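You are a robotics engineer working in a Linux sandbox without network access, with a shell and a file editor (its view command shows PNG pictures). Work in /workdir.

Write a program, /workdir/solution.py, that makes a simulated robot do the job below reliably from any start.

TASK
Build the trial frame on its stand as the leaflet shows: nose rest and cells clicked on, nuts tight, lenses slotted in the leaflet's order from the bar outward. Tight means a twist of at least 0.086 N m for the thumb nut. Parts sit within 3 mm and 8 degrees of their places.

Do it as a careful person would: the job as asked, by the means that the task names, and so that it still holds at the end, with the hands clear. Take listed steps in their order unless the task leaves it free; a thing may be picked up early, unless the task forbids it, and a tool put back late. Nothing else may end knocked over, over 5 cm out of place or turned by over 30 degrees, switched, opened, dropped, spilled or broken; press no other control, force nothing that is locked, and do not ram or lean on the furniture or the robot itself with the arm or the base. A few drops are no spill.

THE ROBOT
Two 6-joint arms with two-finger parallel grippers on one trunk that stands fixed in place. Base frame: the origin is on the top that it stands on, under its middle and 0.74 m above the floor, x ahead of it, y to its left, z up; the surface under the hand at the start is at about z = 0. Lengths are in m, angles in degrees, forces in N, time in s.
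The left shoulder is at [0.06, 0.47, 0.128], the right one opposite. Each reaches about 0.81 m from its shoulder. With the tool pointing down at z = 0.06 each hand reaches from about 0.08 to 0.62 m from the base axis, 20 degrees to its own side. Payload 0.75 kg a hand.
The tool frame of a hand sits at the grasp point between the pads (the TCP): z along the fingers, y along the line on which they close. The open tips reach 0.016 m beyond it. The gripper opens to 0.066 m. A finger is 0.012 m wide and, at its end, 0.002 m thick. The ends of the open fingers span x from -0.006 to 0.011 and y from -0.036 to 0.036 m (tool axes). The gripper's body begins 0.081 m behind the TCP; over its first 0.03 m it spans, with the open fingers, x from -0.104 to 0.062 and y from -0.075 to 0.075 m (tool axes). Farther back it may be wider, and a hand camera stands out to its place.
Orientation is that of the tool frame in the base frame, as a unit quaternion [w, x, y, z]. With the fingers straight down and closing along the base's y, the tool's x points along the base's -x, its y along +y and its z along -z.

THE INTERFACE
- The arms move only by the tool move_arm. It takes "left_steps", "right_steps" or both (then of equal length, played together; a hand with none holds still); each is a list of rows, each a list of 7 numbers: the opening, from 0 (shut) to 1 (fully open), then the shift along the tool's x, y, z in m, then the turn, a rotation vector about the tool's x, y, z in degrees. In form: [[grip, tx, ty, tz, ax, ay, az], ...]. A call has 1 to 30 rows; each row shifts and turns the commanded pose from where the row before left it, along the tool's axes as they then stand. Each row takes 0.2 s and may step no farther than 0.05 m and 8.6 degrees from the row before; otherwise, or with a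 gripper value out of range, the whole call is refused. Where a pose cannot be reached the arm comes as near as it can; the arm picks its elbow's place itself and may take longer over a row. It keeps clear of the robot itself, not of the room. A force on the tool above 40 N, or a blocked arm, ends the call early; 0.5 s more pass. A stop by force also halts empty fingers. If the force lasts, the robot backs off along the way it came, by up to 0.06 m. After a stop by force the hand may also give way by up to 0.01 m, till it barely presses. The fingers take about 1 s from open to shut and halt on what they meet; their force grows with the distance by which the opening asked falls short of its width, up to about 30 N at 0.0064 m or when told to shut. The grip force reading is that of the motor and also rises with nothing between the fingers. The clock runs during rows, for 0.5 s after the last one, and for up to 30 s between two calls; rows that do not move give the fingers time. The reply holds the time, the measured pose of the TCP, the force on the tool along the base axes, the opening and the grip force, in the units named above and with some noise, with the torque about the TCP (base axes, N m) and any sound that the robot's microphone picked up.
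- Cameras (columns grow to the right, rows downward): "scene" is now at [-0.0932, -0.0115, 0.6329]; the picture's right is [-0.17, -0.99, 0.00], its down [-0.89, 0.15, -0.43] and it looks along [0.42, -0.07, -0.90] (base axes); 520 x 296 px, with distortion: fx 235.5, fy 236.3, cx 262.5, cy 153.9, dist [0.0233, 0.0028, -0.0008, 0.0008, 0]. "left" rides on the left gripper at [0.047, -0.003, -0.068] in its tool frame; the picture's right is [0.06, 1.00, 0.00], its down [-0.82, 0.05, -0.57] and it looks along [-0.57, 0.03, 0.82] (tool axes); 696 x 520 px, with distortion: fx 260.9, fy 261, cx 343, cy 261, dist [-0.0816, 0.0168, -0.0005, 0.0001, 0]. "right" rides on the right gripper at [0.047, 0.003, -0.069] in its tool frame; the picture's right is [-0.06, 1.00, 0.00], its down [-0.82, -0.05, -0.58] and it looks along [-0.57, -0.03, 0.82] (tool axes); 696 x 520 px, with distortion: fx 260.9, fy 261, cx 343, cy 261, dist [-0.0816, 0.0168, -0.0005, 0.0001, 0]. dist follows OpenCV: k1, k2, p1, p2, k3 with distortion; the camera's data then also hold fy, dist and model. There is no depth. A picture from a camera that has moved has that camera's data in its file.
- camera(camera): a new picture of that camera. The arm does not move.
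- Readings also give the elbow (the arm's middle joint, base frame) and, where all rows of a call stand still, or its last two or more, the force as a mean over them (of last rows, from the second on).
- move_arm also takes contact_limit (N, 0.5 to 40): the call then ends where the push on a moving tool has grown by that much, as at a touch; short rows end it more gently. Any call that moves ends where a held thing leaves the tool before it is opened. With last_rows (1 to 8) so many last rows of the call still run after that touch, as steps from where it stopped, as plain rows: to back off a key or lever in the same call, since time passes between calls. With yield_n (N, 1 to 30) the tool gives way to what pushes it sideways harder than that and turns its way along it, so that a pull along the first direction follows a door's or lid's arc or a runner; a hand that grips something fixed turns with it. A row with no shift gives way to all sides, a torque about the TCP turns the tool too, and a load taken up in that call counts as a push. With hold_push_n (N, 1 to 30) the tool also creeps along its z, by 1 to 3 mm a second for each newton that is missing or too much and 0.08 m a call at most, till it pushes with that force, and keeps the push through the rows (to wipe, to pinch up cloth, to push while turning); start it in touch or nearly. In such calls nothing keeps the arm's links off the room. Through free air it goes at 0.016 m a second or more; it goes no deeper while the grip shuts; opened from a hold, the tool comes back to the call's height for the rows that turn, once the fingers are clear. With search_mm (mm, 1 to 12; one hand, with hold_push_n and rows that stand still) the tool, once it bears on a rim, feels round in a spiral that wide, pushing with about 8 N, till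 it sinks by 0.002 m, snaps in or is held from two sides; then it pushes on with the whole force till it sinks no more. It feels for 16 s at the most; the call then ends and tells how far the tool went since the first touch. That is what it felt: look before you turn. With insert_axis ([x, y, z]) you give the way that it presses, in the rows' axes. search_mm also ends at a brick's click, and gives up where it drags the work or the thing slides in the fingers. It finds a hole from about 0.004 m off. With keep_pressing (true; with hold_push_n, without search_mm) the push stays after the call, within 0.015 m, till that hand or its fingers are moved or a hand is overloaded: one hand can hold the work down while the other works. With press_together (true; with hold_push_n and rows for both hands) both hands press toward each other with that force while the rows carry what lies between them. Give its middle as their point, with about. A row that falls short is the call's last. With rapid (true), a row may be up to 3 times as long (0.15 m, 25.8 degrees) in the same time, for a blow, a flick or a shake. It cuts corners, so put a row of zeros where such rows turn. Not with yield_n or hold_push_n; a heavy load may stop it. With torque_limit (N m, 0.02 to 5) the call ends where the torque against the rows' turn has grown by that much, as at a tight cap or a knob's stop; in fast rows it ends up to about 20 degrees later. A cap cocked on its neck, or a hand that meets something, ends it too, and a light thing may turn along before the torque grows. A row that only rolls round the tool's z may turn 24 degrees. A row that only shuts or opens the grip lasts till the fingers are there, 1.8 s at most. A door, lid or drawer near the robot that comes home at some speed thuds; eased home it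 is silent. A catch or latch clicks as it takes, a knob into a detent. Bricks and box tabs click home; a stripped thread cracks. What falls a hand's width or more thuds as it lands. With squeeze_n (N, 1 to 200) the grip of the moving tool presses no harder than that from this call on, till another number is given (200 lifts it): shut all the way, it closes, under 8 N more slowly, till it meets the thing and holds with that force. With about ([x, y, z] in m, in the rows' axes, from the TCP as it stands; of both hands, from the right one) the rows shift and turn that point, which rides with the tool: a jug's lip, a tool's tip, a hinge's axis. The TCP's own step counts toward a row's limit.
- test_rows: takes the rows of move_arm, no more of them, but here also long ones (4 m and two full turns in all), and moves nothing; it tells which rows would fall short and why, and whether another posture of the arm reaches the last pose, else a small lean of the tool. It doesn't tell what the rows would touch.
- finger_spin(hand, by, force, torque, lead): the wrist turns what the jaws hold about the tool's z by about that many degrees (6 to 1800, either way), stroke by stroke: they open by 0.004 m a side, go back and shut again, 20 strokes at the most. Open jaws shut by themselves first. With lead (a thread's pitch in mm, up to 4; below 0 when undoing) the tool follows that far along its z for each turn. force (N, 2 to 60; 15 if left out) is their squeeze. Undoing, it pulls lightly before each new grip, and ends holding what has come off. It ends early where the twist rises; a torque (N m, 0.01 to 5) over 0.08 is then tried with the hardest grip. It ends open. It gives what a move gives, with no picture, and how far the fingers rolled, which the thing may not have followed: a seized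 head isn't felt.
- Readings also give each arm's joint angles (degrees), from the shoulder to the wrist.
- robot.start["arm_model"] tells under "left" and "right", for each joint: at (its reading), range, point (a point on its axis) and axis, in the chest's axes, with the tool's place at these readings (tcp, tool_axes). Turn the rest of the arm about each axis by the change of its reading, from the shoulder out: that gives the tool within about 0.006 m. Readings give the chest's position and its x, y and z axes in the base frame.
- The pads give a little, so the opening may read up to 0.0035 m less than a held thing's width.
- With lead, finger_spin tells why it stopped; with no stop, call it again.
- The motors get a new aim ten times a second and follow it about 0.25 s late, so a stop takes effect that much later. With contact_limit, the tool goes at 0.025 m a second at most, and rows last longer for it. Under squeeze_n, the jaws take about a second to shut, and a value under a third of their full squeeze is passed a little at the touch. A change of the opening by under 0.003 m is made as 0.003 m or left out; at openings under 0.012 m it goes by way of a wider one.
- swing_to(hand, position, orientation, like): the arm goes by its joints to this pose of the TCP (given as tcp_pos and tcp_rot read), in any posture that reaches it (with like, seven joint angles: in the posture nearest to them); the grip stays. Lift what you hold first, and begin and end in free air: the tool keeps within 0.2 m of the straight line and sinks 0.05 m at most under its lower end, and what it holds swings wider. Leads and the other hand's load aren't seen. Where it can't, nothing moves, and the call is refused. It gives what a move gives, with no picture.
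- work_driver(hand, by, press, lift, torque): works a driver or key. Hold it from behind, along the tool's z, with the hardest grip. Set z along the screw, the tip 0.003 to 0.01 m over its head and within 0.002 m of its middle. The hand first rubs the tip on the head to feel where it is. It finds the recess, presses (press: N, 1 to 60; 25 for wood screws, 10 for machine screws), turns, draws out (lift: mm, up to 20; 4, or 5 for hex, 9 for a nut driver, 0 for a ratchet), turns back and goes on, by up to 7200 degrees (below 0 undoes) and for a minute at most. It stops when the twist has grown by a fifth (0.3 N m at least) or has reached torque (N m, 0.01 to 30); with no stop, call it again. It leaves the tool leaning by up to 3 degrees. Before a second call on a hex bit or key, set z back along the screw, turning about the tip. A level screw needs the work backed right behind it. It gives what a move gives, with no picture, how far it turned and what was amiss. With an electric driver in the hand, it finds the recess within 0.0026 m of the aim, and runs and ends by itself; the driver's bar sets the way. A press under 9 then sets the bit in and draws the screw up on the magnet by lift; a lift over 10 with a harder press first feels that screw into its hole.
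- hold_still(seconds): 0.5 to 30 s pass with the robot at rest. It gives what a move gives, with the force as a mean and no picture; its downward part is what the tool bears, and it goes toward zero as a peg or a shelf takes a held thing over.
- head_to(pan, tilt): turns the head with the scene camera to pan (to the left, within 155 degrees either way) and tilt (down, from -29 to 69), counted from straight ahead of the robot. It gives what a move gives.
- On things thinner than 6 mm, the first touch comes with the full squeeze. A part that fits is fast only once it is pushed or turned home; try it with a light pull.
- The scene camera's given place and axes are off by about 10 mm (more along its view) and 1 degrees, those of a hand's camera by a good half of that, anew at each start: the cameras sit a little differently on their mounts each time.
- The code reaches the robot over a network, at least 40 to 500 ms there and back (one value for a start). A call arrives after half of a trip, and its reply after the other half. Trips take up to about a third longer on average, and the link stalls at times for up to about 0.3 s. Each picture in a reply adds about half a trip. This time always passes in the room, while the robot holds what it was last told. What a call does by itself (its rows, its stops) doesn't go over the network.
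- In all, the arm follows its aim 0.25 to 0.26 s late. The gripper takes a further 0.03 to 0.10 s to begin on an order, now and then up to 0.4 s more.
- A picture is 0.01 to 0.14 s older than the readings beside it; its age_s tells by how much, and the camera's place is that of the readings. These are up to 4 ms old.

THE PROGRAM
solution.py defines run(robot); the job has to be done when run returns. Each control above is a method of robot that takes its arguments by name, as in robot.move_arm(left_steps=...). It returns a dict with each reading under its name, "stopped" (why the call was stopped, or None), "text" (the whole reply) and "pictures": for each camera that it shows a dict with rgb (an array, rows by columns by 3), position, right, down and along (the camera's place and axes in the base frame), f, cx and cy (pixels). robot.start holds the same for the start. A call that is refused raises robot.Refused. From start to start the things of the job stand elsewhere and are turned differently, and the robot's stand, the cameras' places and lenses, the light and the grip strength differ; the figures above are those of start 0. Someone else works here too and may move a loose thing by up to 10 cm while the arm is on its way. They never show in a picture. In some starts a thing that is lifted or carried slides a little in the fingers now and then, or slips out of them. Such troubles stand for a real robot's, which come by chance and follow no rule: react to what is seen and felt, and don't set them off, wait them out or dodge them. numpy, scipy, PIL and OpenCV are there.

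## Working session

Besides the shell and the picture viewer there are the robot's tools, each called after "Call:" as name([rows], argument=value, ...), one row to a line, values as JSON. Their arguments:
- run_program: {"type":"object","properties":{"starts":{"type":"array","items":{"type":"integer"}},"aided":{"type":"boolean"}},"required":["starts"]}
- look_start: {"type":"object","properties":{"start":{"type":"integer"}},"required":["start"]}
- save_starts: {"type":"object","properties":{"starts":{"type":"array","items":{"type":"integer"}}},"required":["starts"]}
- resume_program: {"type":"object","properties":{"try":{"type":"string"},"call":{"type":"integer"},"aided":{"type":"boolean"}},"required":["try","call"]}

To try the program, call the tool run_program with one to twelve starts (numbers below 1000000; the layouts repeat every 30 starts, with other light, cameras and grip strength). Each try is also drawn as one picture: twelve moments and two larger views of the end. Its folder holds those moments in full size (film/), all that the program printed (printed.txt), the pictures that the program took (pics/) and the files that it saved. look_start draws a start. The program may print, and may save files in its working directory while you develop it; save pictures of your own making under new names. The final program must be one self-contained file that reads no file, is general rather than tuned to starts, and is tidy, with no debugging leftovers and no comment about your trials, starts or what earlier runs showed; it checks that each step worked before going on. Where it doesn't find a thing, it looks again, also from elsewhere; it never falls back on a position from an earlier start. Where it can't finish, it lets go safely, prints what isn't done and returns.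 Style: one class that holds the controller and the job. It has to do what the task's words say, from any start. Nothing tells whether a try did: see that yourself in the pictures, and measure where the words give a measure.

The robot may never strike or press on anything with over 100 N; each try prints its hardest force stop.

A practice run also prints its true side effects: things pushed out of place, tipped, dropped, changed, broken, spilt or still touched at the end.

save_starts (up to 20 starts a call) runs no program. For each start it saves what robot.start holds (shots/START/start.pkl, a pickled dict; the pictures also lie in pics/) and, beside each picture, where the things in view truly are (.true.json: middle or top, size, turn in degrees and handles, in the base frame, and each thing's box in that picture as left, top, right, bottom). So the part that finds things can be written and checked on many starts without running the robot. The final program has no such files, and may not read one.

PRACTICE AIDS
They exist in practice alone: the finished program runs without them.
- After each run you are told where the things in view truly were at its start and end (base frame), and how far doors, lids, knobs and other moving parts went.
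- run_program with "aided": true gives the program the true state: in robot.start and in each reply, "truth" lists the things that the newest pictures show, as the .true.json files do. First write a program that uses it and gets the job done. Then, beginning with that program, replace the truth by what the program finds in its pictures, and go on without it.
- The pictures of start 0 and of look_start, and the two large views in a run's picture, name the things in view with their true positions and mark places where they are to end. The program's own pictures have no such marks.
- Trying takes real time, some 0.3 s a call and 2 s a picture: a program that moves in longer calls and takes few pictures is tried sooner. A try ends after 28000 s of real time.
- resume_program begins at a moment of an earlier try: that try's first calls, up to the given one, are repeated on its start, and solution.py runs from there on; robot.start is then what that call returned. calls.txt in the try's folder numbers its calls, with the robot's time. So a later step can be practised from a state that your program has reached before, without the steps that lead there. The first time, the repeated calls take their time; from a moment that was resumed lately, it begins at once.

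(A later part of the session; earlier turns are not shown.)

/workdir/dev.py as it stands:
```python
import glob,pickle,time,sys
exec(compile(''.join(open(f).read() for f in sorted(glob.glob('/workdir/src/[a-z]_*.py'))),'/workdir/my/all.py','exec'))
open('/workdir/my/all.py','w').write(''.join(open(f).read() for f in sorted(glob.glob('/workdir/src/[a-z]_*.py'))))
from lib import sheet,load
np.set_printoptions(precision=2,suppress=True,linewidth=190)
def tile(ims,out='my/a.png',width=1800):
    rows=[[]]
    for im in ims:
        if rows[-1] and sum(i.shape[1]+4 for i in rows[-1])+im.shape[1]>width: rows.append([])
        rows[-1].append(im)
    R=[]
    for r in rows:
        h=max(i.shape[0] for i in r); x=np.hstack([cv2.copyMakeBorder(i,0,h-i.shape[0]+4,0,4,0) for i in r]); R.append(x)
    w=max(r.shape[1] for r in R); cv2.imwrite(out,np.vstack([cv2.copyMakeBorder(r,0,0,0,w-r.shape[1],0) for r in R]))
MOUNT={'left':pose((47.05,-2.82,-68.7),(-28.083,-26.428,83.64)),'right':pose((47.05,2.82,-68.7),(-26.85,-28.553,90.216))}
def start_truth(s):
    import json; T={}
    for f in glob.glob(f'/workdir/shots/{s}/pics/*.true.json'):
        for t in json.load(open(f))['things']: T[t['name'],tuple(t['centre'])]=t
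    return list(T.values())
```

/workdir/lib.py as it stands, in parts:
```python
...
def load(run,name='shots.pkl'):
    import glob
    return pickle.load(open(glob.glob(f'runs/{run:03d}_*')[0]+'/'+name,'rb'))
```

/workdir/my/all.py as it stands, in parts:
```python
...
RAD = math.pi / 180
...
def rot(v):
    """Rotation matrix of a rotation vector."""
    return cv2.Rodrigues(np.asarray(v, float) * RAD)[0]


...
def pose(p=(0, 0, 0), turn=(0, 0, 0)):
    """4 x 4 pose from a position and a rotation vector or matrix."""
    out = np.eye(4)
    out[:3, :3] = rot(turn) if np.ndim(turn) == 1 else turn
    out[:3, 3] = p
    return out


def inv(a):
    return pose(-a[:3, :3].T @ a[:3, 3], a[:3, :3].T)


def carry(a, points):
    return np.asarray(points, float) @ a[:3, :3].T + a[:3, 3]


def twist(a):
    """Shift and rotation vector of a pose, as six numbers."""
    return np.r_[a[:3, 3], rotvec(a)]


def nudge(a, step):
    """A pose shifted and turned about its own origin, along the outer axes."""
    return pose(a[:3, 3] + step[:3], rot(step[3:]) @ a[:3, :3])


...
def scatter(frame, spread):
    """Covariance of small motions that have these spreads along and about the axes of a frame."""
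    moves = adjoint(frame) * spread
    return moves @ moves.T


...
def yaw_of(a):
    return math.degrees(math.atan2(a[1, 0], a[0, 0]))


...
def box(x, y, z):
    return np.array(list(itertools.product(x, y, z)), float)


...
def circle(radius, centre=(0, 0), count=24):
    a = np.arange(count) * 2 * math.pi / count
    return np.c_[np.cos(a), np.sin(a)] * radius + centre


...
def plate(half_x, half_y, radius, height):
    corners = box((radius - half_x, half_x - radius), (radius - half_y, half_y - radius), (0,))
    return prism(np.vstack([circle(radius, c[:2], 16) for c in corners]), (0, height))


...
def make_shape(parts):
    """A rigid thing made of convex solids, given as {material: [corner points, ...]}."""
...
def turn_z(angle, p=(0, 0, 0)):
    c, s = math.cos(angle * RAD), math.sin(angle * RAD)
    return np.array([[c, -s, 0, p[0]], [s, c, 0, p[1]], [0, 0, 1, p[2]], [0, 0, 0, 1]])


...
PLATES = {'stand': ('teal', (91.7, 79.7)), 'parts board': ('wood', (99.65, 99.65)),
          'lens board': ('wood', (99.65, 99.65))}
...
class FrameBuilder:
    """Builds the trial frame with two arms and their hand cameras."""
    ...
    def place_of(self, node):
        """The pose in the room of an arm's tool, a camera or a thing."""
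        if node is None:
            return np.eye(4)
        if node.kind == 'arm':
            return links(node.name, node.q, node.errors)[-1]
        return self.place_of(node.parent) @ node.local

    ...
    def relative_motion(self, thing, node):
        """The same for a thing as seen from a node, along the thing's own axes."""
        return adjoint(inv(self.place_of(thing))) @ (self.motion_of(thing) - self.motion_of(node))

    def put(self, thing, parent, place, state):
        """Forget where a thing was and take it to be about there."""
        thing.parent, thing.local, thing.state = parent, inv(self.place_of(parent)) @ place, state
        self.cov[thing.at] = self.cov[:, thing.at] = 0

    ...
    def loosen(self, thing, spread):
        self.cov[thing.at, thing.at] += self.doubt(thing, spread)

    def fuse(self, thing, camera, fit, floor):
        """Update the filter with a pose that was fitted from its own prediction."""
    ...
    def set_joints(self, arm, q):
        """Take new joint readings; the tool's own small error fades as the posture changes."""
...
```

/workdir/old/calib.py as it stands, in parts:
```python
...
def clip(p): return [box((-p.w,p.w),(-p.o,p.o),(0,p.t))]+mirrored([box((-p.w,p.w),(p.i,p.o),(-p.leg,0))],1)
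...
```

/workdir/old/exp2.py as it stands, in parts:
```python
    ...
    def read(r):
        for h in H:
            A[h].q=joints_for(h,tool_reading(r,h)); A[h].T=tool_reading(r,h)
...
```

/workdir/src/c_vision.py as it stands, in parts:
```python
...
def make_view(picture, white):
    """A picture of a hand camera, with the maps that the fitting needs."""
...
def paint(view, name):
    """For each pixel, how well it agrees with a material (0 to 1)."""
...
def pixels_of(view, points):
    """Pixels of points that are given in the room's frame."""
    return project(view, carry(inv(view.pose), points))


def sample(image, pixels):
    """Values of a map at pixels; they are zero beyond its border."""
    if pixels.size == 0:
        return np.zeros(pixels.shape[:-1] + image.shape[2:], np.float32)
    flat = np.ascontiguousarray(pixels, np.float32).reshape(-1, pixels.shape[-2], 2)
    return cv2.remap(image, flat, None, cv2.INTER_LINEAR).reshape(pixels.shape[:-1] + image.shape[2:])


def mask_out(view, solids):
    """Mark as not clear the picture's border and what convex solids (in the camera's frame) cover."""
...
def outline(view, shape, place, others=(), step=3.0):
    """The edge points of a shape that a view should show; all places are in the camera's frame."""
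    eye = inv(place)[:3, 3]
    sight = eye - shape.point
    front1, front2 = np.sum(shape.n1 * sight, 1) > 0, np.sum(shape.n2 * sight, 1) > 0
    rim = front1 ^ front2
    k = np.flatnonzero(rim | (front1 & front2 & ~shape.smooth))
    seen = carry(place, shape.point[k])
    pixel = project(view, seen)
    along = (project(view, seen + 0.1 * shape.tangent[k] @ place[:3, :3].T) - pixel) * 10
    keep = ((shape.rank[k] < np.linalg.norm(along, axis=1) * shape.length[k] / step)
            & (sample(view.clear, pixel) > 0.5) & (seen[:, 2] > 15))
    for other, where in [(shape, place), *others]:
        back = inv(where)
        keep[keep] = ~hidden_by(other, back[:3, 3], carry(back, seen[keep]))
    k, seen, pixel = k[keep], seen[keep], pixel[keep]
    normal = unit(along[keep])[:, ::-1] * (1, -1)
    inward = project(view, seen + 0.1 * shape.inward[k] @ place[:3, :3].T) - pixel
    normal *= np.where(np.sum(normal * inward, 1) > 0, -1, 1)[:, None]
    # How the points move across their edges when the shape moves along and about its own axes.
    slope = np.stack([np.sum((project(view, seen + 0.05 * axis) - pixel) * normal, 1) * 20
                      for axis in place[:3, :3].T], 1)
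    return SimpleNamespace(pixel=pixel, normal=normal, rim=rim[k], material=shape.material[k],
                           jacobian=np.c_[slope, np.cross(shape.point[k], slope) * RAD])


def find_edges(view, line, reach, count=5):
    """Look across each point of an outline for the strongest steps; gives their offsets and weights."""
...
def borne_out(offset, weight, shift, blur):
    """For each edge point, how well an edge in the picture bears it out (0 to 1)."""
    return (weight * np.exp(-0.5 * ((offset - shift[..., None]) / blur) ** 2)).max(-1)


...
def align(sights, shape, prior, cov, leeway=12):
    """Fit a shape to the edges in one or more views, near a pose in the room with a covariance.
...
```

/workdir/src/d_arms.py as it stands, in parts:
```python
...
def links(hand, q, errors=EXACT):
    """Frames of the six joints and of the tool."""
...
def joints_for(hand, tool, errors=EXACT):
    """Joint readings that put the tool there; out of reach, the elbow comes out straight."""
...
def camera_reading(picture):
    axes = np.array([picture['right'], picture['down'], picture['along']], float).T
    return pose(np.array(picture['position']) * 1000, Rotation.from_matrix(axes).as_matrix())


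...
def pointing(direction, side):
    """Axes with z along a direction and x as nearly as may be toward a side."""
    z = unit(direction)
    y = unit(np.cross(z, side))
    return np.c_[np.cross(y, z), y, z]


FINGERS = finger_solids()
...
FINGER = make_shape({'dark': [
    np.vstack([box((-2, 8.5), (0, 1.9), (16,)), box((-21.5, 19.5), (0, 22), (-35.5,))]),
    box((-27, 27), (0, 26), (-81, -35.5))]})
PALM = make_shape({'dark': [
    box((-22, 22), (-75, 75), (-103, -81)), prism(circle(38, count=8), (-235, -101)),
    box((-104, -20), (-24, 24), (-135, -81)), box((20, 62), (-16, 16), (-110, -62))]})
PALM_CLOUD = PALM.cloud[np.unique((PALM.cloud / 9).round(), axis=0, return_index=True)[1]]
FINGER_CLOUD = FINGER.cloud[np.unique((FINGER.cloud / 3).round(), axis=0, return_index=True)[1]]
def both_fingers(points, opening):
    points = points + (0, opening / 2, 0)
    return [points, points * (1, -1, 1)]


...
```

View /workdir/my/a.png

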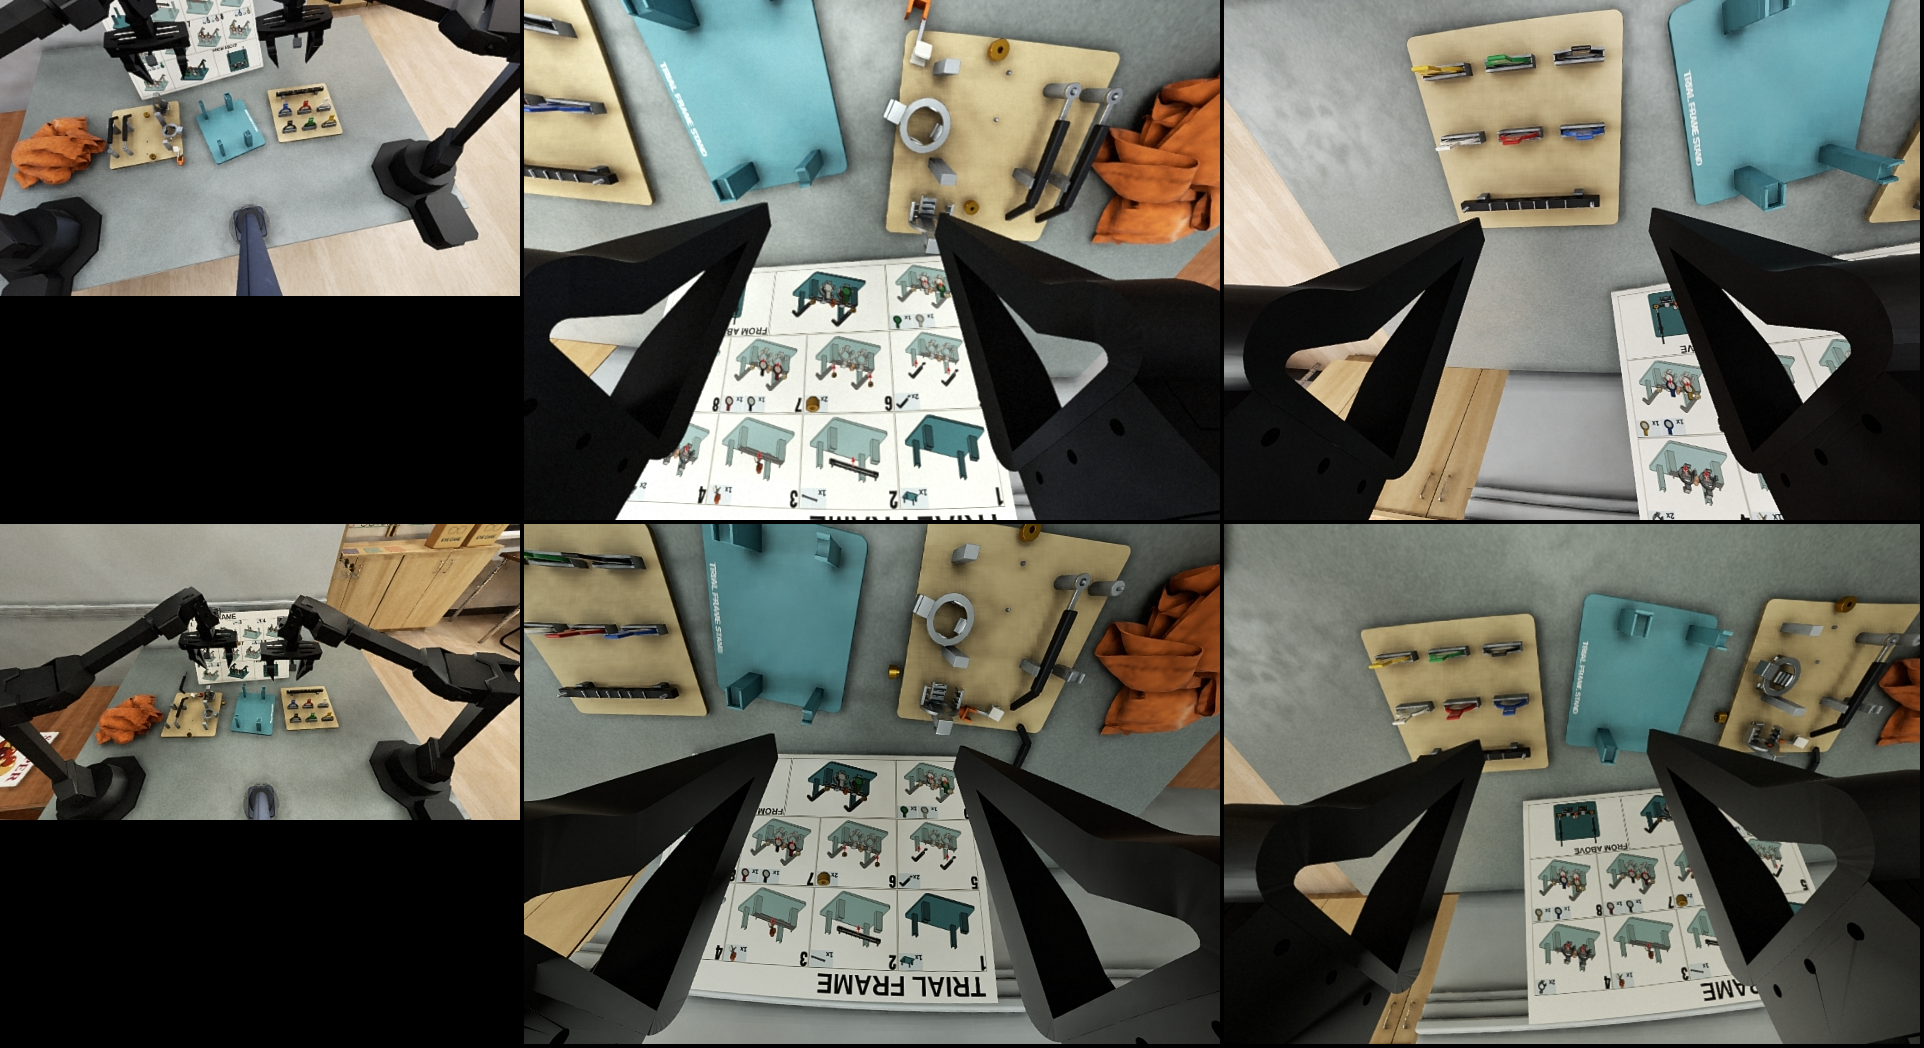

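```bash
cd /workdir && ls runs/016_start0 runs/016_start0/pics | head -30; head -5 runs/016_start0/calls.txt
cat >> src/c_vision.py <<'E'


def level_grid(xs, ys, z):
    return np.stack(np.broadcast_arrays(xs[None, :], ys[:, None], z), -1)


def peaks(score, count, apart):
    """Rows and columns of the highest spots of a map that lie some way apart."""
    top = score >= cv2.dilate(score, np.ones((2 * apart + 1,) * 2, np.uint8))
    rows, columns = np.nonzero(top & (score > 0))
    best = np.argsort(-score[rows, columns])[:count]
    return list(zip(rows[best], columns[best]))


def plate_spots(view, material, half, count):
    """Poses at which a flat rectangle of a material may lie on the bench."""
    cell = 4.0
    xs, ys = np.arange(-20, 620, cell), np.arange(-520, 520, cell)
    pixels = pixels_of(view, level_grid(xs, ys, 8))
    clear = sample(view.clear, pixels)
    evidence = sample(paint(view, material), pixels) * clear
    near = np.arange(-42, 43) * cell
    yaws = np.arange(0, 90 if half[0] == half[1] else 180, 5)
    scores = []
    for yaw in yaws:
        out = (np.abs(level_grid(near, near, 0) @ rot((0, 0, yaw)))[..., :2] - half).max(-1)
        inside, around = np.float32(out < 0), np.float32((out > 2) & (out < 18))
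        scores.append(cv2.filter2D(evidence - 0.35 * clear, -1, inside, borderType=cv2.BORDER_CONSTANT)
                      - 1.5 * cv2.filter2D(evidence, -1, around, borderType=cv2.BORDER_CONSTANT))
    score = np.max(scores, 0) * np.float32(cell ** 2 / (4 * half[0] * half[1])) - np.float32(0.12)
    return [pose((xs[c], ys[r], 0), (0, 0, yaws[np.argmax([s[r, c] for s in scores])]))
            for r, c in peaks(score, count, 25)]
E
cat > src/g_look.py <<'E'
    # -- Looking ---------------------------------------------------------------------------------

    def snap(self, arm, picture=None):
        """A new view through a hand's camera."""
        if picture is None:
            picture = self.robot.camera(camera=arm.name)['pictures'][arm.name]
        self.set_joints(arm, joints_for(arm.name, camera_reading(picture) @ inv(arm.mount)))
        view = make_view(picture, arm.white)
        view.arm, view.pose = arm, self.place_of(arm.camera)
        mask_out(view, [carry(inv(arm.camera.local), solid) for piece in FINGERS + [FINGER_ROOT]
                        for solid in both_fingers(piece, arm.opening)])
        other = self.other(arm)
        frames = links(other.name, other.q, other.errors)
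        view.hand = [(PALM, frames[6]), (FOREARM, frames[3])] + [
            (FINGER, frames[6] @ np.diag((1, side, 1, 1)) @ pose((0, other.opening / 2, 0))) for side in (1, -1)]
        return view

    def sight(self, view, thing, place):
        """A view with all that may hide a thing in it, if the thing is at that place."""
        back = inv(view.pose)
        middle = carry(back @ place, thing.shape.middle)
        others = []
        for shape, where in view.hand + [(t.shape, self.place_of(t)) for t in self.things
                                         if t is not thing and t.state != 'unseen']:
            centre = carry(back @ where, shape.middle)
            along = np.clip(centre @ middle / (middle @ middle), 0, 1)
            if np.linalg.norm(centre - along * middle) < shape.radius + thing.shape.radius:
                others.append((shape, back @ where))
        return view, others

    def fit(self, view, thing, leeway=12):
        """Fit a thing in the newest view of a camera, near where the filter has it."""
        view.pose, place = self.place_of(view.arm.camera), self.place_of(thing)
        moves = self.relative_motion(thing, view.arm.camera)
        return align([self.sight(view, thing, place)], thing.shape, place,
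                     moves @ self.cov @ moves.T + 1e-6 * np.eye(6), leeway)

    def accept(self, view, thing, fit):
        """Take a fit into the filter, allowing for what is not exact in the shapes and the lens."""
        ray = thing.shape.middle - (inv(fit.place) @ view.pose)[:3, 3]
        far, size = np.linalg.norm(ray), thing.shape.radius
        side, turn = 0.1 + far / 1500, (0.1 + far / 1500) / size / RAD
        floor = scatter(pose(thing.shape.middle, pointing(ray, (0.6, 0.7, 0.4))),
                        (side, side, side * max(1.5, 0.6 * far / size), 2 * turn, 2 * turn, turn))
        self.fuse(thing, view.arm.camera, fit, floor)
        view.pose = self.place_of(view.arm.camera)

    def calibrate(self, arm, picture=None):
        """Find how a camera sits on its hand from the look of the fingers."""
        view = self.snap(arm, picture)
        mask_out(view, [])
        shape = make_shape({'dark': [s for piece in FINGERS for s in both_fingers(piece, arm.opening)]})
        fingers = SimpleNamespace(name='fingers', kind='fingers', shape=shape, parent=arm, local=np.eye(4),
                                  at=slice(0, 0))
        best = None
        for _ in range(3):
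            place = self.place_of(arm)
            moves = self.relative_motion(arm, arm.camera)
            fit = align([(view, [])], shape, place, moves @ self.cov @ moves.T, 60)
            if best is None or fit.support > best.support:
                best = fit
        return best
E
python - <<'E'
import re
s=open('/workdir/src/d_arms.py').read()
s=s.replace("PALM_CLOUD =","FINGER_ROOT = box((-21, 19), (8, 26), (-85, -68))\nFOREARM = make_shape({'dark': [box((-35, 35), (-40, 40), (-310, 30))]})\nPALM_CLOUD =",1)
open('/workdir/src/d_arms.py','w').write(s)
E
cat >> dev.py <<'E'
class Fake:
    class Refused(Exception): pass
    def __init__(s,start): s.start=start
def fake(s): return Fake(pickle.load(open(f'/workdir/shots/{s}/start.pkl','rb')))
def draw(rgb,view,items,scale=2,crop=None,flip=True,text=''):
    "items: (shape, place in room[, others]) or fit lines"
    im=cv2.resize(np.uint8(rgb)[:,:,::-1],None,fx=scale,fy=scale,interpolation=cv2.INTER_CUBIC); P=[]
    for it in items:
        o=outline(view,it[0],inv(view.pose)@it[1],it[2] if len(it)>2 else (),2.5); P.append(o.pixel)
        if not len(o.pixel): continue
        off,w=find_edges(view,o,3); g=borne_out(off,w,np.zeros(len(off)),1.0)
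        for p,gg in zip(o.pixel,g): cv2.circle(im,tuple(np.round(((p+0.5)*scale-0.5)*4).astype(int)),3,(0,255,0) if gg>0.3 else (0,0,255),-1,cv2.LINE_AA,2)
    if crop is not None and len(np.vstack(P)):
        P=np.vstack(P if crop>0 else P[-1:]); lo=np.maximum(0,(P.min(0)-abs(crop))*scale).astype(int); hi=((P.max(0)+abs(crop))*scale).astype(int); im=im[lo[1]:hi[1],lo[0]:hi[0]]
    im=np.ascontiguousarray(im[::-1,::-1] if flip else im)
    if text: cv2.putText(im,text,(3,14),0,0.5,(255,0,255),1,cv2.LINE_AA)
    return im
STARTS=list(range(30))+[46,76,106,136,166,196,226,256]
E
cat > t1.py <<'E'
exec(open('dev.py').read())
ims=[]
for s in STARTS[:14]:
    R=fake(s); B=FrameBuilder(R)
    for a in B.arms:
        t=time.time(); f=B.calibrate(a,R.start['pictures'][a.name])
        print(s,a.name,round(f.support,2),f.count,twist(inv(B.place_of(a))@f.place),round(time.time()-t,2))
E
python t1.py
```

```text
runs/016_start0:
calls.txt
film
film.png
log.pkl
pics
printed.txt
solution.py

runs/016_start0/pics:
000_left.json
000_left.png
000_right.json
000_right.png
000_scene.json
000_scene.png
1 0.9 s swing_to
2 1.7 s swing_to
3 4.6 s move_arm
4 9.8 s move_arm
5 11.2 s move_arm
0 left 0.76 973 [-0.95 -5.44  7.11 -0.15  0.5   0.02] 0.36
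0 right 0.76 967 [-3.07  0.02  6.47 -0.02 -0.2   0.04] 0.33
1 left 0.59 919 [-0.54  2.28  2.03  0.    0.19 -0.52] 0.33
1 right 0.26 910 [ 7.74  3.42  3.63 -1.23  1.66  0.1 ] 0.34
2 left 0.62 950 [ 1.86 -5.69  5.51  0.66  0.25  0.06] 0.33
2 right 0.37 1050 [-4.4  -0.37 10.68 -0.78  0.    0.5 ] 0.33
3 left 0.73 945 [-5.06  1.98 -0.02  0.12  0.42  0.43] 0.45
3 right 0.75 887 [ 0.58 -2.61 -5.1   0.35 -0.19 -0.48] 0.4
4 left 0.72 939 [-6.36 -0.68 -2.61 -0.29  0.36  0.2 ] 0.43
4 right 0.59 819 [ 5.94  3.23 -5.99  0.11 -0.69 -0.12] 0.32
5 left 0.74 902 [ 2.32 -0.92 -2.41 -0.45  0.82 -0.18] 0.23
5 right 0.75 771 [ 7.67  4.54 -7.95  0.05 -0.28 -0.22] 0.22
6 left 0.6 1160 [-3.69  0.65 11.45  0.38 -0.09 -0.37] 0.24
6 right 0.7 925 [ 3.19  1.93  3.31 -0.12  0.33  0.09] 0.23
7 left 0.62 967 [-2.57  0.78  5.45 -0.27  0.17  0.05] 0.23
7 right 0.53 909 [ 4.44 -4.18  1.06  0.15  0.62 -0.43] 0.23
8 left 0.7 844 [ 7.73 -5.43 -5.72 -0.64 -0.08  0.3 ] 0.22
8 right 0.75 947 [-4.34 -6.27  5.56 -0.06 -0.35 -0.03] 0.23
9 left 0.68 936 [-1.92  0.52 -2.66  0.37  0.34  0.24] 0.23
9 right 0.61 1045 [-2.88  3.09  9.8  -0.4   0.26 -0.26] 0.23
10 left 0.7 965 [-5.45 -4.52 -0.87 -0.76 -0.15  0.18] 0.23
10 right 0.6 880 [ 4.34 -4.09 -2.32 -0.44 -0.36  0.04] 0.23
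11 left 0.56 950 [ 0.46 -3.49  3.07 -0.14  0.61 -0.23] 0.23
11 right 0.76 953 [-0.96  1.62  6.41  0.32 -0.34  0.32] 0.23
12 left 0.72 946 [-0.41  0.06 -1.74 -0.1   0.76  0.5 ] 0.23
12 right 0.65 985 [-1.2  -1.49  8.17  0.07 -0.14 -0.13] 0.23
13 left 0.62 881 [-0.98 -2.76 -6.42  0.09  0.44  0.33] 0.23
13 right 0.66 730 [  5.48  -3.2  -13.31  -0.63   0.16  -0.28] 0.22
```

```bash
cd /workdir && python - <<'E'
s=open('/workdir/src/g_look.py').read()
i=s.index("    def calibrate")
s=s[:i]+'''    def calibrate(self, arm, picture=None):
        """Find how a camera sits on its hand from the look of the fingers."""
        view = self.snap(arm, picture)
        mask_out(view, [])
        arm.shape = make_shape({'dark': [s for piece in FINGERS for s in both_fingers(piece, arm.opening)]})
        if self.cov[arm.camera.at, arm.camera.at].trace() > 10:
            given, trials = arm.camera.local, []
            for shift in itertools.product((0, -7, 7), (0,), (0, -9, 9), (0,), (0,), (0,)):
                arm.camera.local = nudge(given, np.array(shift))
                fit = self.fit(view, arm, 60)
                trials.append((fit.support, (inv(fit.place) @ view.pose)[:3, 3].tolist()))
            arm.camera.local = pose(max(trials)[1], given[:3, :3])
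        fit = self.fit(view, arm, 6)
        if fit.support > 0.35:
            self.accept(view, arm, fit)
        return fit

    def find_plate(self, view, plate):
        """Search a view for the stand or a board; all that stands on it is taken to have moved along."""
        material, half = PLATES[plate.model]
        before = plate.local, plate.state, self.cov
        best, rivals = None, [m for m in PLATES if PLATES[m][0] == material]
        for spot in plate_spots(view, material, half, len(rivals)):
            trials = []
            for quarter in range(0, 360, 90 if half[0] == half[1] else 180):
                self.cov = before[2].copy()
                self.put(plate, None, spot @ turn_z(quarter), 'loose')
                self.loosen(plate, (15, 15, 0.05, 0.02, 0.02, 6))
                fit = self.fit(view, plate, 8)
                if fit.count > 150:
                    trials.append((upright_support(fit), fit.support, fit, plate.local, self.cov))
            if trials and (best is None or max(t[0] for t in trials) > best[0]):
                best = max(trials, key=lambda t: t[0])
                self.margin = sorted(round(t[0], 2) for t in trials)
        if best is None or min(best[:2]) < 0.3:
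            plate.local, plate.state, self.cov = before
            return best
        fit, plate.local, self.cov = best[2:]
        self.accept(view, plate, fit)
        return best
'''
open('/workdir/src/g_look.py','w').write(s)
s=open('/workdir/src/c_vision.py').read()
s=s.replace("return SimpleNamespace(pixel=pixel, normal=normal, rim=rim[k], material=shape.material[k],","return SimpleNamespace(pixel=pixel, normal=normal, rim=rim[k], material=shape.material[k], point=shape.point[k],")
s+='''

def upright_support(fit):
    """The share of a plate's posts and holders that a fit bears out."""
    upright = np.concatenate([line.point[:, 2] > 12 for line in fit.lines])
    return fit.seen[upright].sum() / (upright.sum() + 20)
'''
open('/workdir/src/c_vision.py','w').write(s)
E
cat > t1.py <<'E'
exec(open('dev.py').read())
ims=[]; NAMES={'stand':'trial frame stand','lens board':'trial lens board','parts board':'parts board'}
for s in STARTS[:12]:
    R=fake(s); B=FrameBuilder(R); T={t['name']:t for t in start_truth(s)}
    if s==0: print(list(T))
    for a in B.arms:
        t=time.time(); f=B.calibrate(a,R.start['pictures'][a.name])
        print(s,a.name,round(f.support,2),twist(inv(a.mount)@a.camera.local),np.sqrt(np.diag(B.cov)[a.camera.at]),round(time.time()-t,2))
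    for a,ps in zip(B.arms,((B.parts_board,B.stand),(B.lens_board,))):
        p=R.start['pictures'][a.name]; v=B.snap(a,p)
        for pl in ps:
            t=time.time(); r=B.find_plate(v,pl)
            tr=T.get(NAMES[pl.name]); 
            print('   ',pl.name,r and (np.round(r[:2],2),r[2].count),B.margin,pl.state,pl.local is not None and (pl.local[:3,3],round(yaw_of(pl.local))),tr and (tr['centre'],tr['yaw']),round(time.time()-t,1))
        ims.append(draw(p['rgb'],v,[(pl.shape,pl.local) for pl in ps if pl.local is not None],1,text=str(s))[250:])
tile(ims,width=2100)
E
python t1.py
```

```text
['trial frame stand', 'bridge bar', 'side arm', 'minus sphere lens', 'plus sphere lens', 'minus cylinder lens', 'plus cylinder lens', 'filter lens', 'prism lens', 'nose rest', 'lens cell', 'thumb nut', 'trial lens board']
0 left 0.76 [ 5.68  2.93 -6.22 -0.37 -0.11 -0.1 ] [0.28 0.27 0.22 0.2  0.2  0.11] 0.67
0 right 0.76 [-0.18  1.46 -7.04  0.15 -0.01 -0.04] [0.28 0.27 0.22 0.2  0.2  0.11] 0.66
    parts board (array([0.43, 0.66]), 628) [np.float64(0.06), np.float64(0.07), np.float64(0.1), np.float64(0.43)] loose (array([334.9 , 261.41,   0.  ]), -90) None 0.3
    stand (array([0.58, 0.66]), 482) [np.float64(0.07), np.float64(0.58)] loose (array([295.14,  14.75,  -0.  ]), 14) ([0.295, 0.013, 0.041], 15.0) 0.2
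    lens board (array([0.56, 0.7 ]), 963) [np.float64(0.04), np.float64(0.05), np.float64(0.21), np.float64(0.56)] loose (array([ 312.07, -215.76,   -0.  ]), -89) ([0.32, -0.226, 0.012], -91.0) 0.3
1 left 0.59 [-1.89  0.37 -2.08 -0.14 -0.23  0.38] [0.28 0.26 0.22 0.19 0.19 0.11] 0.69
1 right 0.52 [-3.9   7.6   7.38 -0.14 -0.57  0.5 ] [0.23 0.22 0.21 0.19 0.19 0.11] 0.66
    parts board (array([0.45, 0.67]), 539) [np.float64(0.04), np.float64(0.09), np.float64(0.17), np.float64(0.45)] loose (array([310.71, 194.66,  -0.  ]), -86) None 0.4
    stand (array([0.6 , 0.74]), 379) [np.float64(0.08), np.float64(0.6)] loose (array([247.59, -39.54,  -0.  ]), -9) ([0.244, -0.026, 0.041], -12.0) 0.3
    lens board (array([0.56, 0.73]), 646) [np.float64(0.04), np.float64(0.06), np.float64(0.35), np.float64(0.56)] loose (array([ 308.6 , -283.96,    0.  ]), -113) None 0.3
2 left 0.62 [ 4.82  4.63 -3.31 -0.23  0.44  0.31] [0.28 0.26 0.22 0.19 0.2  0.11] 0.68
2 right 0.64 [  1.75   4.39 -13.79   0.41  -0.43  -0.03] [0.3  0.3  0.23 0.2  0.2  0.11] 0.7
    parts board (array([0.37, 0.63]), 600) [np.float64(0.04), np.float64(0.07), np.float64(0.12), np.float64(0.37)] loose (array([308.72, 250.27,   0.  ]), -83) None 0.4
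    stand (array([0.55, 0.68]), 696) [np.float64(0.03), np.float64(0.55)] loose (array([352.41,  20.07,  -0.01]), 79) ([0.344, 0.017, 0.041], 77.0) 0.3
    lens board (array([0.56, 0.71]), 952) [np.float64(0.04), np.float64(0.04), np.float64(0.32), np.float64(0.56)] loose (array([ 322.87, -233.97,    0.  ]), -92) ([0.317, -0.234, 0.012], -96.0) 0.4
3 left 0.73 [-2.08 -4.77 -2.95 -0.33  0.24 -0.26] [0.28 0.27 0.22 0.2  0.19 0.12] 0.82
3 right 0.75 [ 2.63 -2.32  4.42  0.16  0.02  0.54] [0.25 0.23 0.21 0.19 0.18 0.11] 0.87
    parts board (array([0.5 , 0.69]), 596) [np.float64(0.04), np.float64(0.09), np.float64(0.1), np.float64(0.5)] loose (array([310.91, 248.8 ,  -0.  ]), -87) None 0.4
    stand (array([0.62, 0.74]), 641) [np.float64(0.04), np.float64(0.62)] loose (array([347.1 ,  15.06,  -0.  ]), 77) ([0.345, 0.017, 0.041], 74.0) 0.3
    lens board (array([0.59, 0.72]), 969) [np.float64(0.04), np.float64(0.05), np.float64(0.27), np.float64(0.59)] loose (array([ 336.53, -221.51,    0.  ]), -95) ([0.332, -0.219, 0.012], -96.0) 0.3
4 left 0.72 [ 1.23 -7.09 -1.48 -0.26 -0.13 -0.32] [0.28 0.26 0.22 0.2  0.19 0.12] 0.69
4 right 0.59 [-2.88  2.31  8.48  0.55 -0.    0.13] [0.23 0.22 0.21 0.19 0.18 0.11] 0.61
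    parts board (array([0.52, 0.7 ]), 701) [np.float64(0.06), np.float64(0.07), np.float64(0.1), np.float64(0.52)] loose (array([322.15, 249.82,  -0.  ]), -90) None 0.4
    stand (array([0.03, 0.24]), 487) [np.float64(0.02), np.float64(0.03)] unseen False ([0.237, 0.022, 0.041], -158.0) 0.2
    lens board (array([0.43, 0.64]), 916) [np.float64(0.03), np.float64(0.04), np.float64(0.21), np.float64(0.43)] loose (array([ 319.93, -236.68,    0.  ]), -99) None 0.4
5 left 0.74 [ 1.39 -0.37  3.28 -0.62 -0.41 -0.15] [0.25 0.24 0.21 0.19 0.19 0.11] 0.59
5 right 0.75 [-3.99  2.2  11.08  0.23 -0.07  0.18] [0.23 0.21 0.21 0.19 0.19 0.11] 0.57
    parts board (array([0.42, 0.65]), 700) [np.float64(0.04), np.float64(0.07), np.float64(0.16), np.float64(0.42)] loose (array([315.48, 249.7 ,  -0.  ]), -87) None 0.3
    stand (array([0.57, 0.74]), 411) [np.float64(0.13), np.float64(0.57)] loose (array([262.71,  17.29,  -0.01]), -169) ([0.257, 0.024, 0.041], -172.0) 0.2
    lens board (array([0.52, 0.67]), 1039) [np.float64(0.03), np.float64(0.12), np.float64(0.22), np.float64(0.52)] loose (array([ 318.49, -208.76,   -0.  ]), -99) ([0.32, -0.213, 0.012], -99.0) 0.4
6 left 0.6 [ -0.63   3.61 -11.5    0.04   0.08   0.48] [0.3  0.29 0.23 0.2  0.2  0.11] 0.67
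6 right 0.7 [-1.69  4.19 -0.85 -0.26 -0.03 -0.13] [0.27 0.25 0.21 0.19 0.19 0.11] 0.62
    parts board (array([0.49, 0.68]), 565) [np.float64(0.03), np.float64(0.12), np.float64(0.15), np.float64(0.49)] loose (array([316.4 , 153.24,  -0.  ]), -91) None 0.3
    stand (array([0.56, 0.74]), 556) [np.float64(0.09), np.float64(0.56)] loose (array([244.11, -83.39,  -0.  ]), 158) ([0.241, -0.077, 0.041], 155.0) 0.3
    lens board (array([0.45, 0.64]), 726) [np.float64(0.03), np.float64(0.03), np.float64(0.21), np.float64(0.45)] loose (array([ 324.97, -319.63,   -0.  ]), -100) None 0.5
7 left 0.62 [-0.35  0.8  -5.97 -0.12 -0.16 -0.19] [0.29 0.27 0.22 0.2  0.2  0.11] 0.67
7 right 0.53 [ 4.5   3.33  1.46 -0.48 -0.06  0.43] [0.26 0.24 0.21 0.19 0.19 0.11] 0.64
    parts board (array([0.48, 0.65]), 648) [np.float64(0.07), np.float64(0.12), np.float64(0.13), np.float64(0.48)] loose (array([313.02, 255.17,   0.  ]), -85) None 0.4
    stand (array([0.61, 0.73]), 603) [np.float64(0.08), np.float64(0.61)] loose (array([318.21,  16.37,  -0.  ]), -84) ([0.309, 0.014, 0.041], -88.0) 0.3
    lens board (array([0.57, 0.71]), 914) [np.float64(0.03), np.float64(0.03), np.float64(0.2), np.float64(0.57)] loose (array([ 329.35, -212.38,    0.  ]), -88) ([0.335, -0.21, 0.012], -86.0) 0.4
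8 left 0.7 [ 5.42  3.34  9.35  0.11 -0.29 -0.58] [0.23 0.22 0.21 0.19 0.18 0.11] 0.66
8 right 0.75 [ 6.09 -0.18 -7.24  0.27 -0.07 -0.02] [0.29 0.28 0.22 0.2  0.2  0.12] 0.8
    parts board (array([0.46, 0.64]), 523) [np.float64(0.06), np.float64(0.1), np.float64(0.13), np.float64(0.46)] loose (array([309.4 , 254.81,   0.  ]), -81) None 0.5
    stand (array([0.05, 0.25]), 520) [np.float64(0.04), np.float64(0.05)] unseen False ([0.236, 0.029, 0.041], 174.0) 0.3
    lens board (array([0.5 , 0.65]), 1040) [np.float64(0.03), np.float64(0.04), np.float64(0.29), np.float64(0.5)] loose (array([ 322.47, -221.3 ,    0.  ]), -83) ([0.318, -0.219, 0.012], -84.0) 0.4
9 left 0.68 [-0.92 -3.56  1.05 -0.28  0.34  0.02] [0.27 0.25 0.22 0.19 0.19 0.12] 0.68
9 right 0.61 [-2.63  3.04 -9.62 -0.22 -0.37 -0.02] [0.29 0.28 0.22 0.2  0.2  0.11] 0.67
    parts board (array([0.49, 0.64]), 639) [np.float64(0.05), np.float64(0.1), np.float64(0.12), np.float64(0.49)] loose (array([318.62, 199.67,  -0.  ]), -90) None 0.3
    stand (array([0.05, 0.31]), 401) [np.float64(0.01), np.float64(0.05)] unseen False ([0.229, -0.033, 0.041], -174.0) 0.3
    lens board (array([0.52, 0.67]), 976) [np.float64(0.03), np.float64(0.1), np.float64(0.24), np.float64(0.52)] loose (array([ 321.63, -277.84,   -0.  ]), -102) ([0.323, -0.283, 0.012], -100.0) 0.3
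10 left 0.7 [ 5.47 -4.55 -2.22  0.15 -0.43 -0.55] [0.28 0.26 0.22 0.19 0.19 0.12] 0.67
10 right 0.6 [ 4.8   2.35  4.31  0.27 -0.3  -0.29] [0.24 0.23 0.21 0.19 0.19 0.11] 0.66
    parts board (array([0.41, 0.68]), 661) [np.float64(0.05), np.float64(0.06), np.float64(0.11), np.float64(0.41)] loose (array([339.64, 207.65,  -0.  ]), -96) None 0.3
    stand (array([0.58, 0.67]), 564) [np.float64(0.09), np.float64(0.58)] loose (array([258.35, -26.58,  -0.01]), 82) ([0.266, -0.031, 0.041], 85.0) 0.3
    lens board (array([0.49, 0.68]), 636) [np.float64(0.03), np.float64(0.03), np.float64(0.32), np.float64(0.49)] loose (array([ 340.34, -261.31,   -0.  ]), -89) ([0.341, -0.267, 0.012], -88.0) 0.3
11 left 0.56 [ 3.8   1.58 -2.17 -0.46 -0.21  0.08] [0.28 0.26 0.22 0.19 0.2  0.11] 0.63
11 right 0.76 [-2.21  3.44 -5.68  0.28  0.33 -0.07] [0.28 0.27 0.22 0.2  0.2  0.11] 0.64
    parts board (array([0.44, 0.64]), 562) [np.float64(0.03), np.float64(0.09), np.float64(0.14), np.float64(0.44)] loose (array([327.62, 255.89,   0.  ]), -91) None 0.4
    stand (array([0.56, 0.7 ]), 637) [np.float64(0.03), np.float64(0.56)] loose (array([328.69,  13.75,  -0.  ]), -91) ([0.328, 0.013, 0.041], -90.0) 0.3
    lens board (array([0.54, 0.69]), 950) [np.float64(0.02), np.float64(0.04), np.float64(0.2), np.float64(0.54)] loose (array([ 334.45, -206.94,    0.  ]), -88) ([0.326, -0.206, 0.012], -92.0) 0.4
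```

View /workdir/my/a.png

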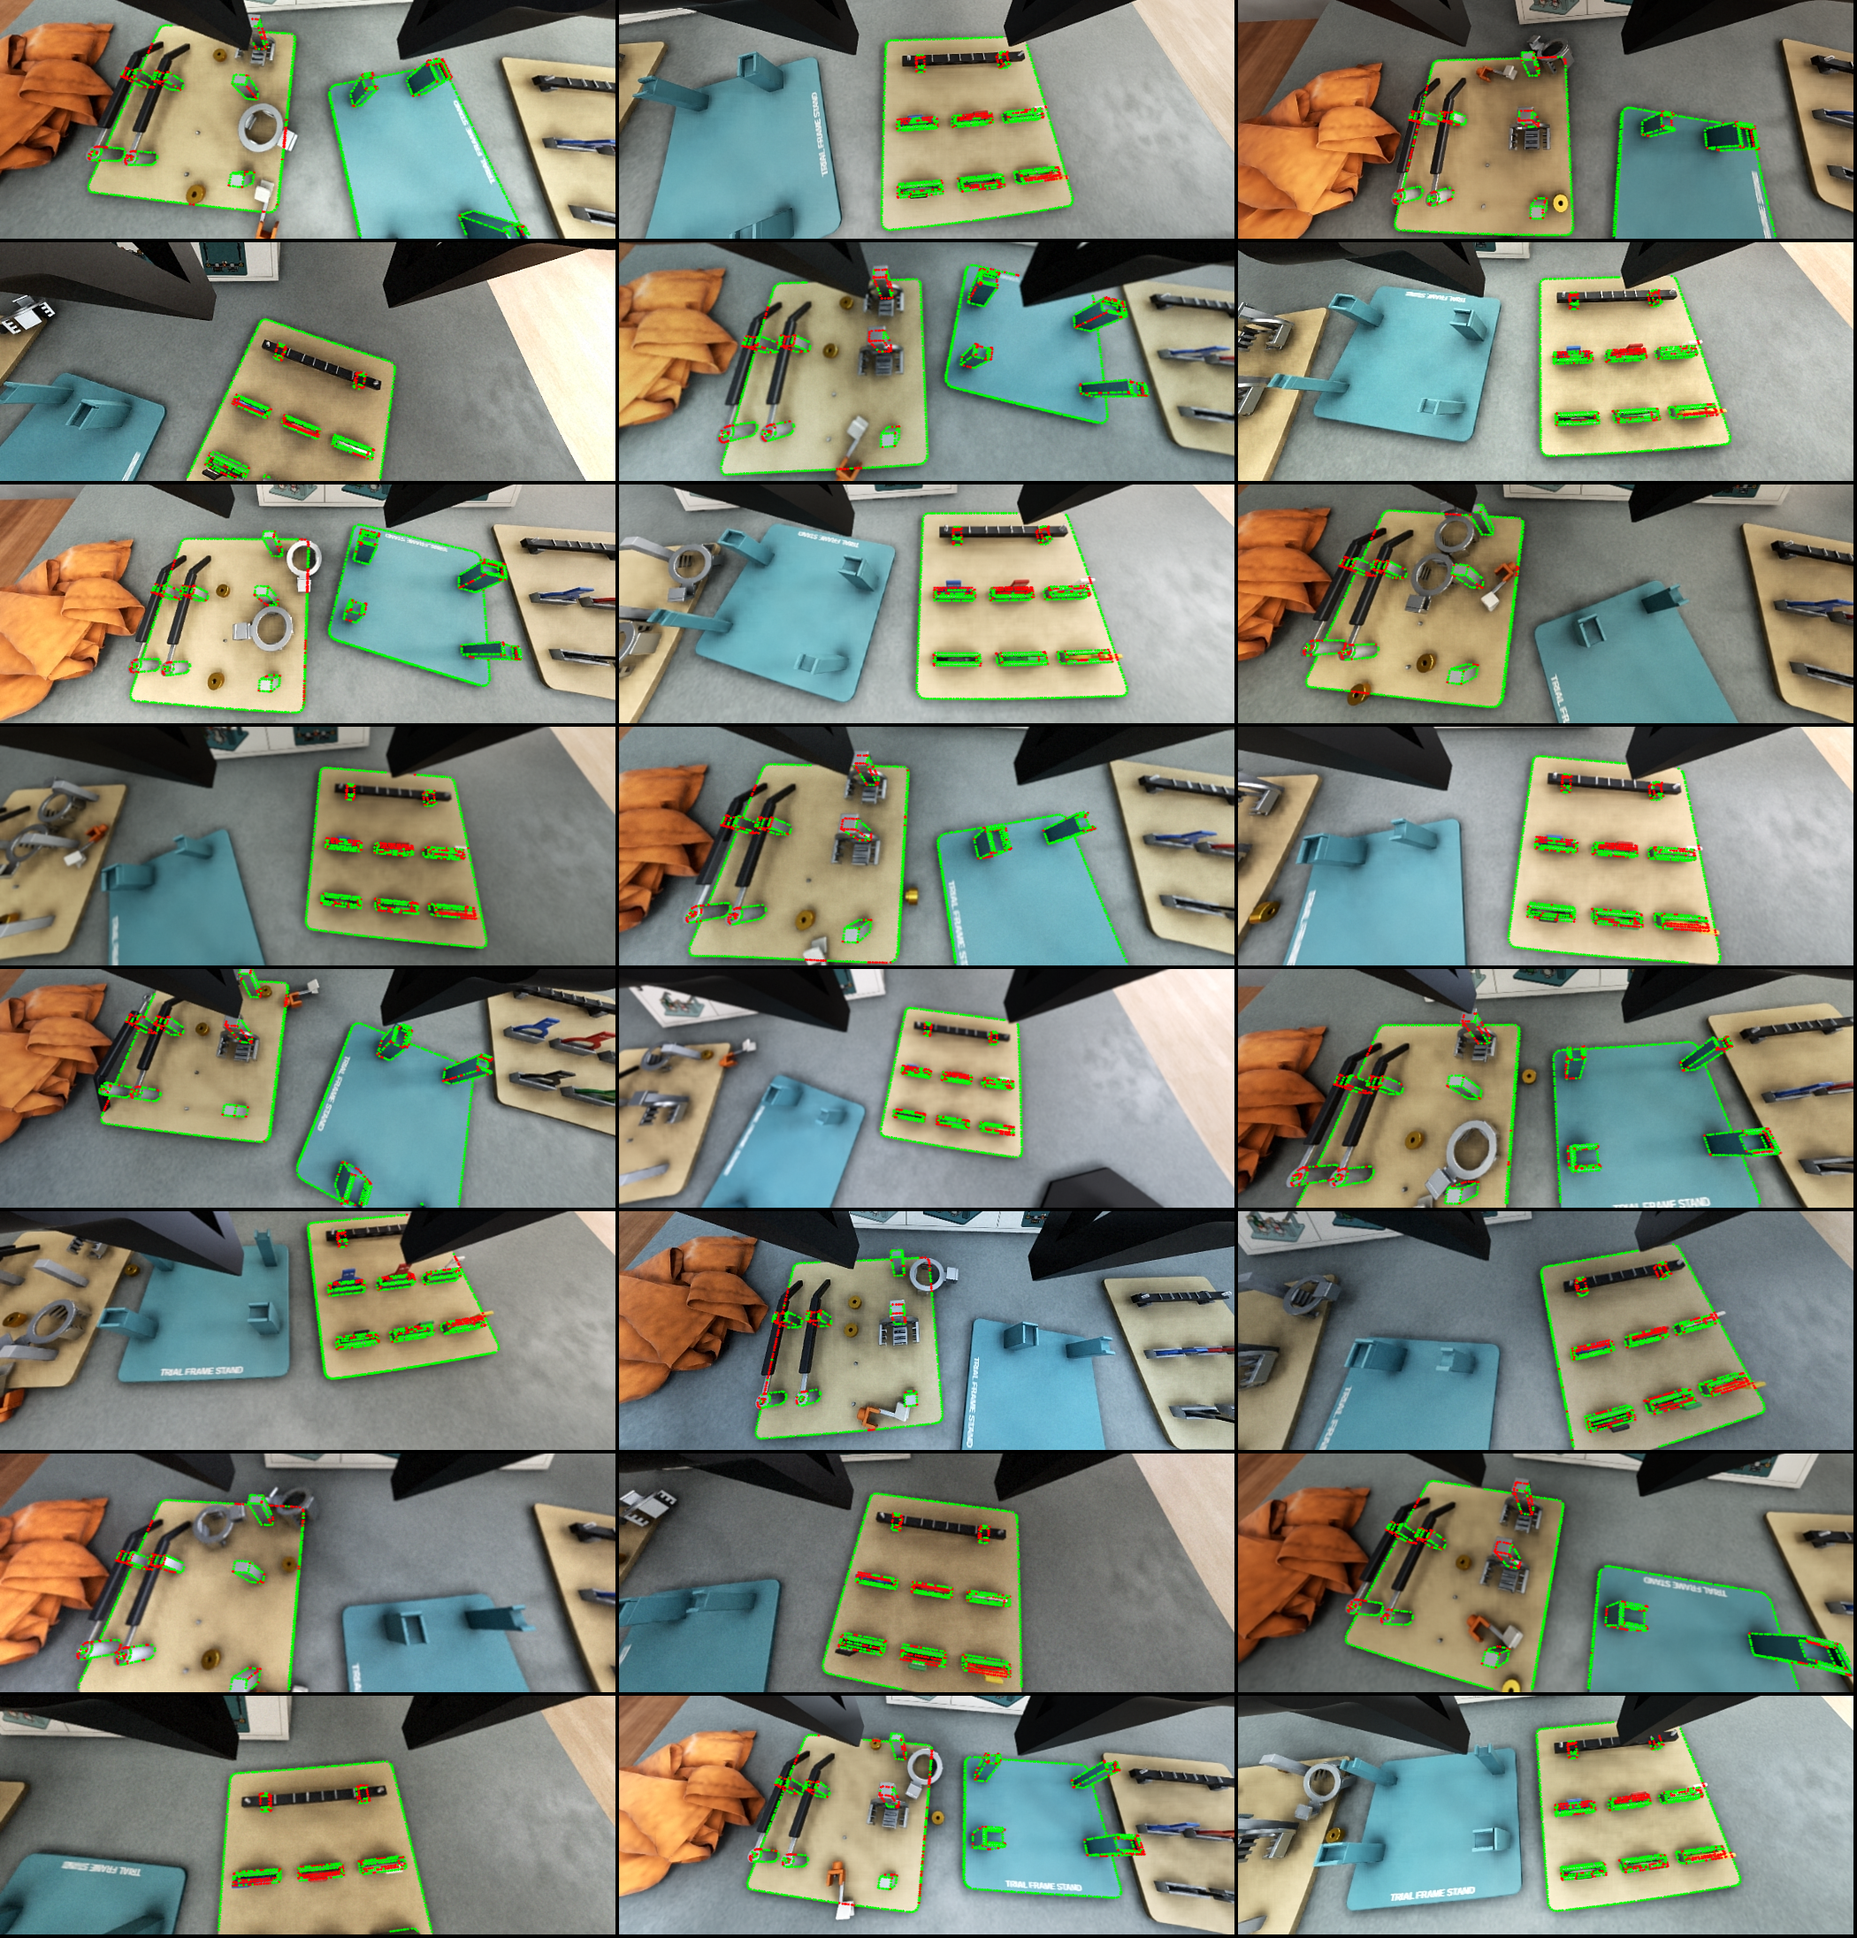

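```bash
cd /workdir
cat > t1.py <<'E'
exec(open('dev.py').read())
import json
names=set()
for s in STARTS[:30]:
    T=start_truth(s); names|={t['name'] for t in T}
    R=fake(s)
    print(s,np.array(R.start['left_tcp_pos']),np.array(R.start['right_tcp_pos']),[(t['name'][:7],t['centre'],t['size'],t['yaw'],t['tilt']) for t in T if 'leaf' in t['name'] or 'shirt' in t['name']])
print(names)
print(open(glob.glob('runs/016_start0/printed.txt')[0]).read()[-1500:])
E
python t1.py
```

```text
0 [0.33 0.13 0.22] [ 0.32 -0.15  0.22] []
1 [0.34 0.1  0.25] [ 0.35 -0.28  0.28] []
2 [0.32 0.15 0.22] [ 0.32 -0.15  0.22] []
3 [0.33 0.13 0.26] [ 0.32 -0.14  0.22] []
4 [0.34 0.11 0.22] [ 0.33 -0.14  0.26] []
5 [0.33 0.12 0.22] [ 0.33 -0.13  0.22] []
6 [0.29 0.01 0.22] [ 0.31 -0.28  0.31] []
7 [0.34 0.11 0.22] [ 0.27 -0.11  0.22] []
8 [0.31 0.17 0.26] [ 0.33 -0.12  0.22] []
9 [0.35 0.08 0.22] [ 0.35 -0.27  0.22] []
10 [0.34 0.1  0.22] [ 0.4  -0.26  0.22] []
11 [0.32 0.15 0.25] [ 0.33 -0.12  0.22] []
12 [0.33 0.13 0.27] [ 0.27 -0.1   0.27] []
13 [0.32 0.16 0.25] [ 0.33 -0.12  0.22] []
14 [0.33 0.13 0.22] [ 0.33 -0.12  0.25] []
15 [0.37 0.19 0.22] [ 0.32 -0.16  0.22] []
16 [0.37 0.19 0.22] [ 0.33 -0.13  0.22] []
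17 [0.33 0.12 0.27] [ 0.34 -0.11  0.22] []
18 [0.35 0.24 0.26] [ 0.34 -0.1   0.22] []
19 [0.33 0.13 0.25] [ 0.27 -0.11  0.27] []
20 [0.34 0.11 0.24] [ 0.33 -0.14  0.27] []
21 [0.34 0.1  0.25] [ 0.35 -0.22  0.25] []
22 [0.32 0.15 0.22] [ 0.32 -0.16  0.25] []
23 [0.33 0.13 0.22] [ 0.33 -0.12  0.22] []
24 [0.33 0.13 0.26] [ 0.28 -0.09  0.26] []
25 [0.35 0.04 0.22] [ 0.29 -0.21  0.32] []
26 [0.33 0.12 0.22] [ 0.32 -0.14  0.22] []
27 [0.34 0.11 0.26] [ 0.33 -0.14  0.22] []
28 [0.34 0.11 0.22] [ 0.32 -0.15  0.27] []
29 [0.35 0.07 0.22] [ 0.37 -0.2   0.22] []
{'plus sphere lens', 'nose rest', 'plus cylinder lens', 'minus sphere lens', 'trial frame stand', 'minus cylinder lens', 'frame parts board', 'trial lens board', 'bridge bar', 'thumb nut', 'lens cell', 'filter lens', 'side arm', 'prism lens'}
```

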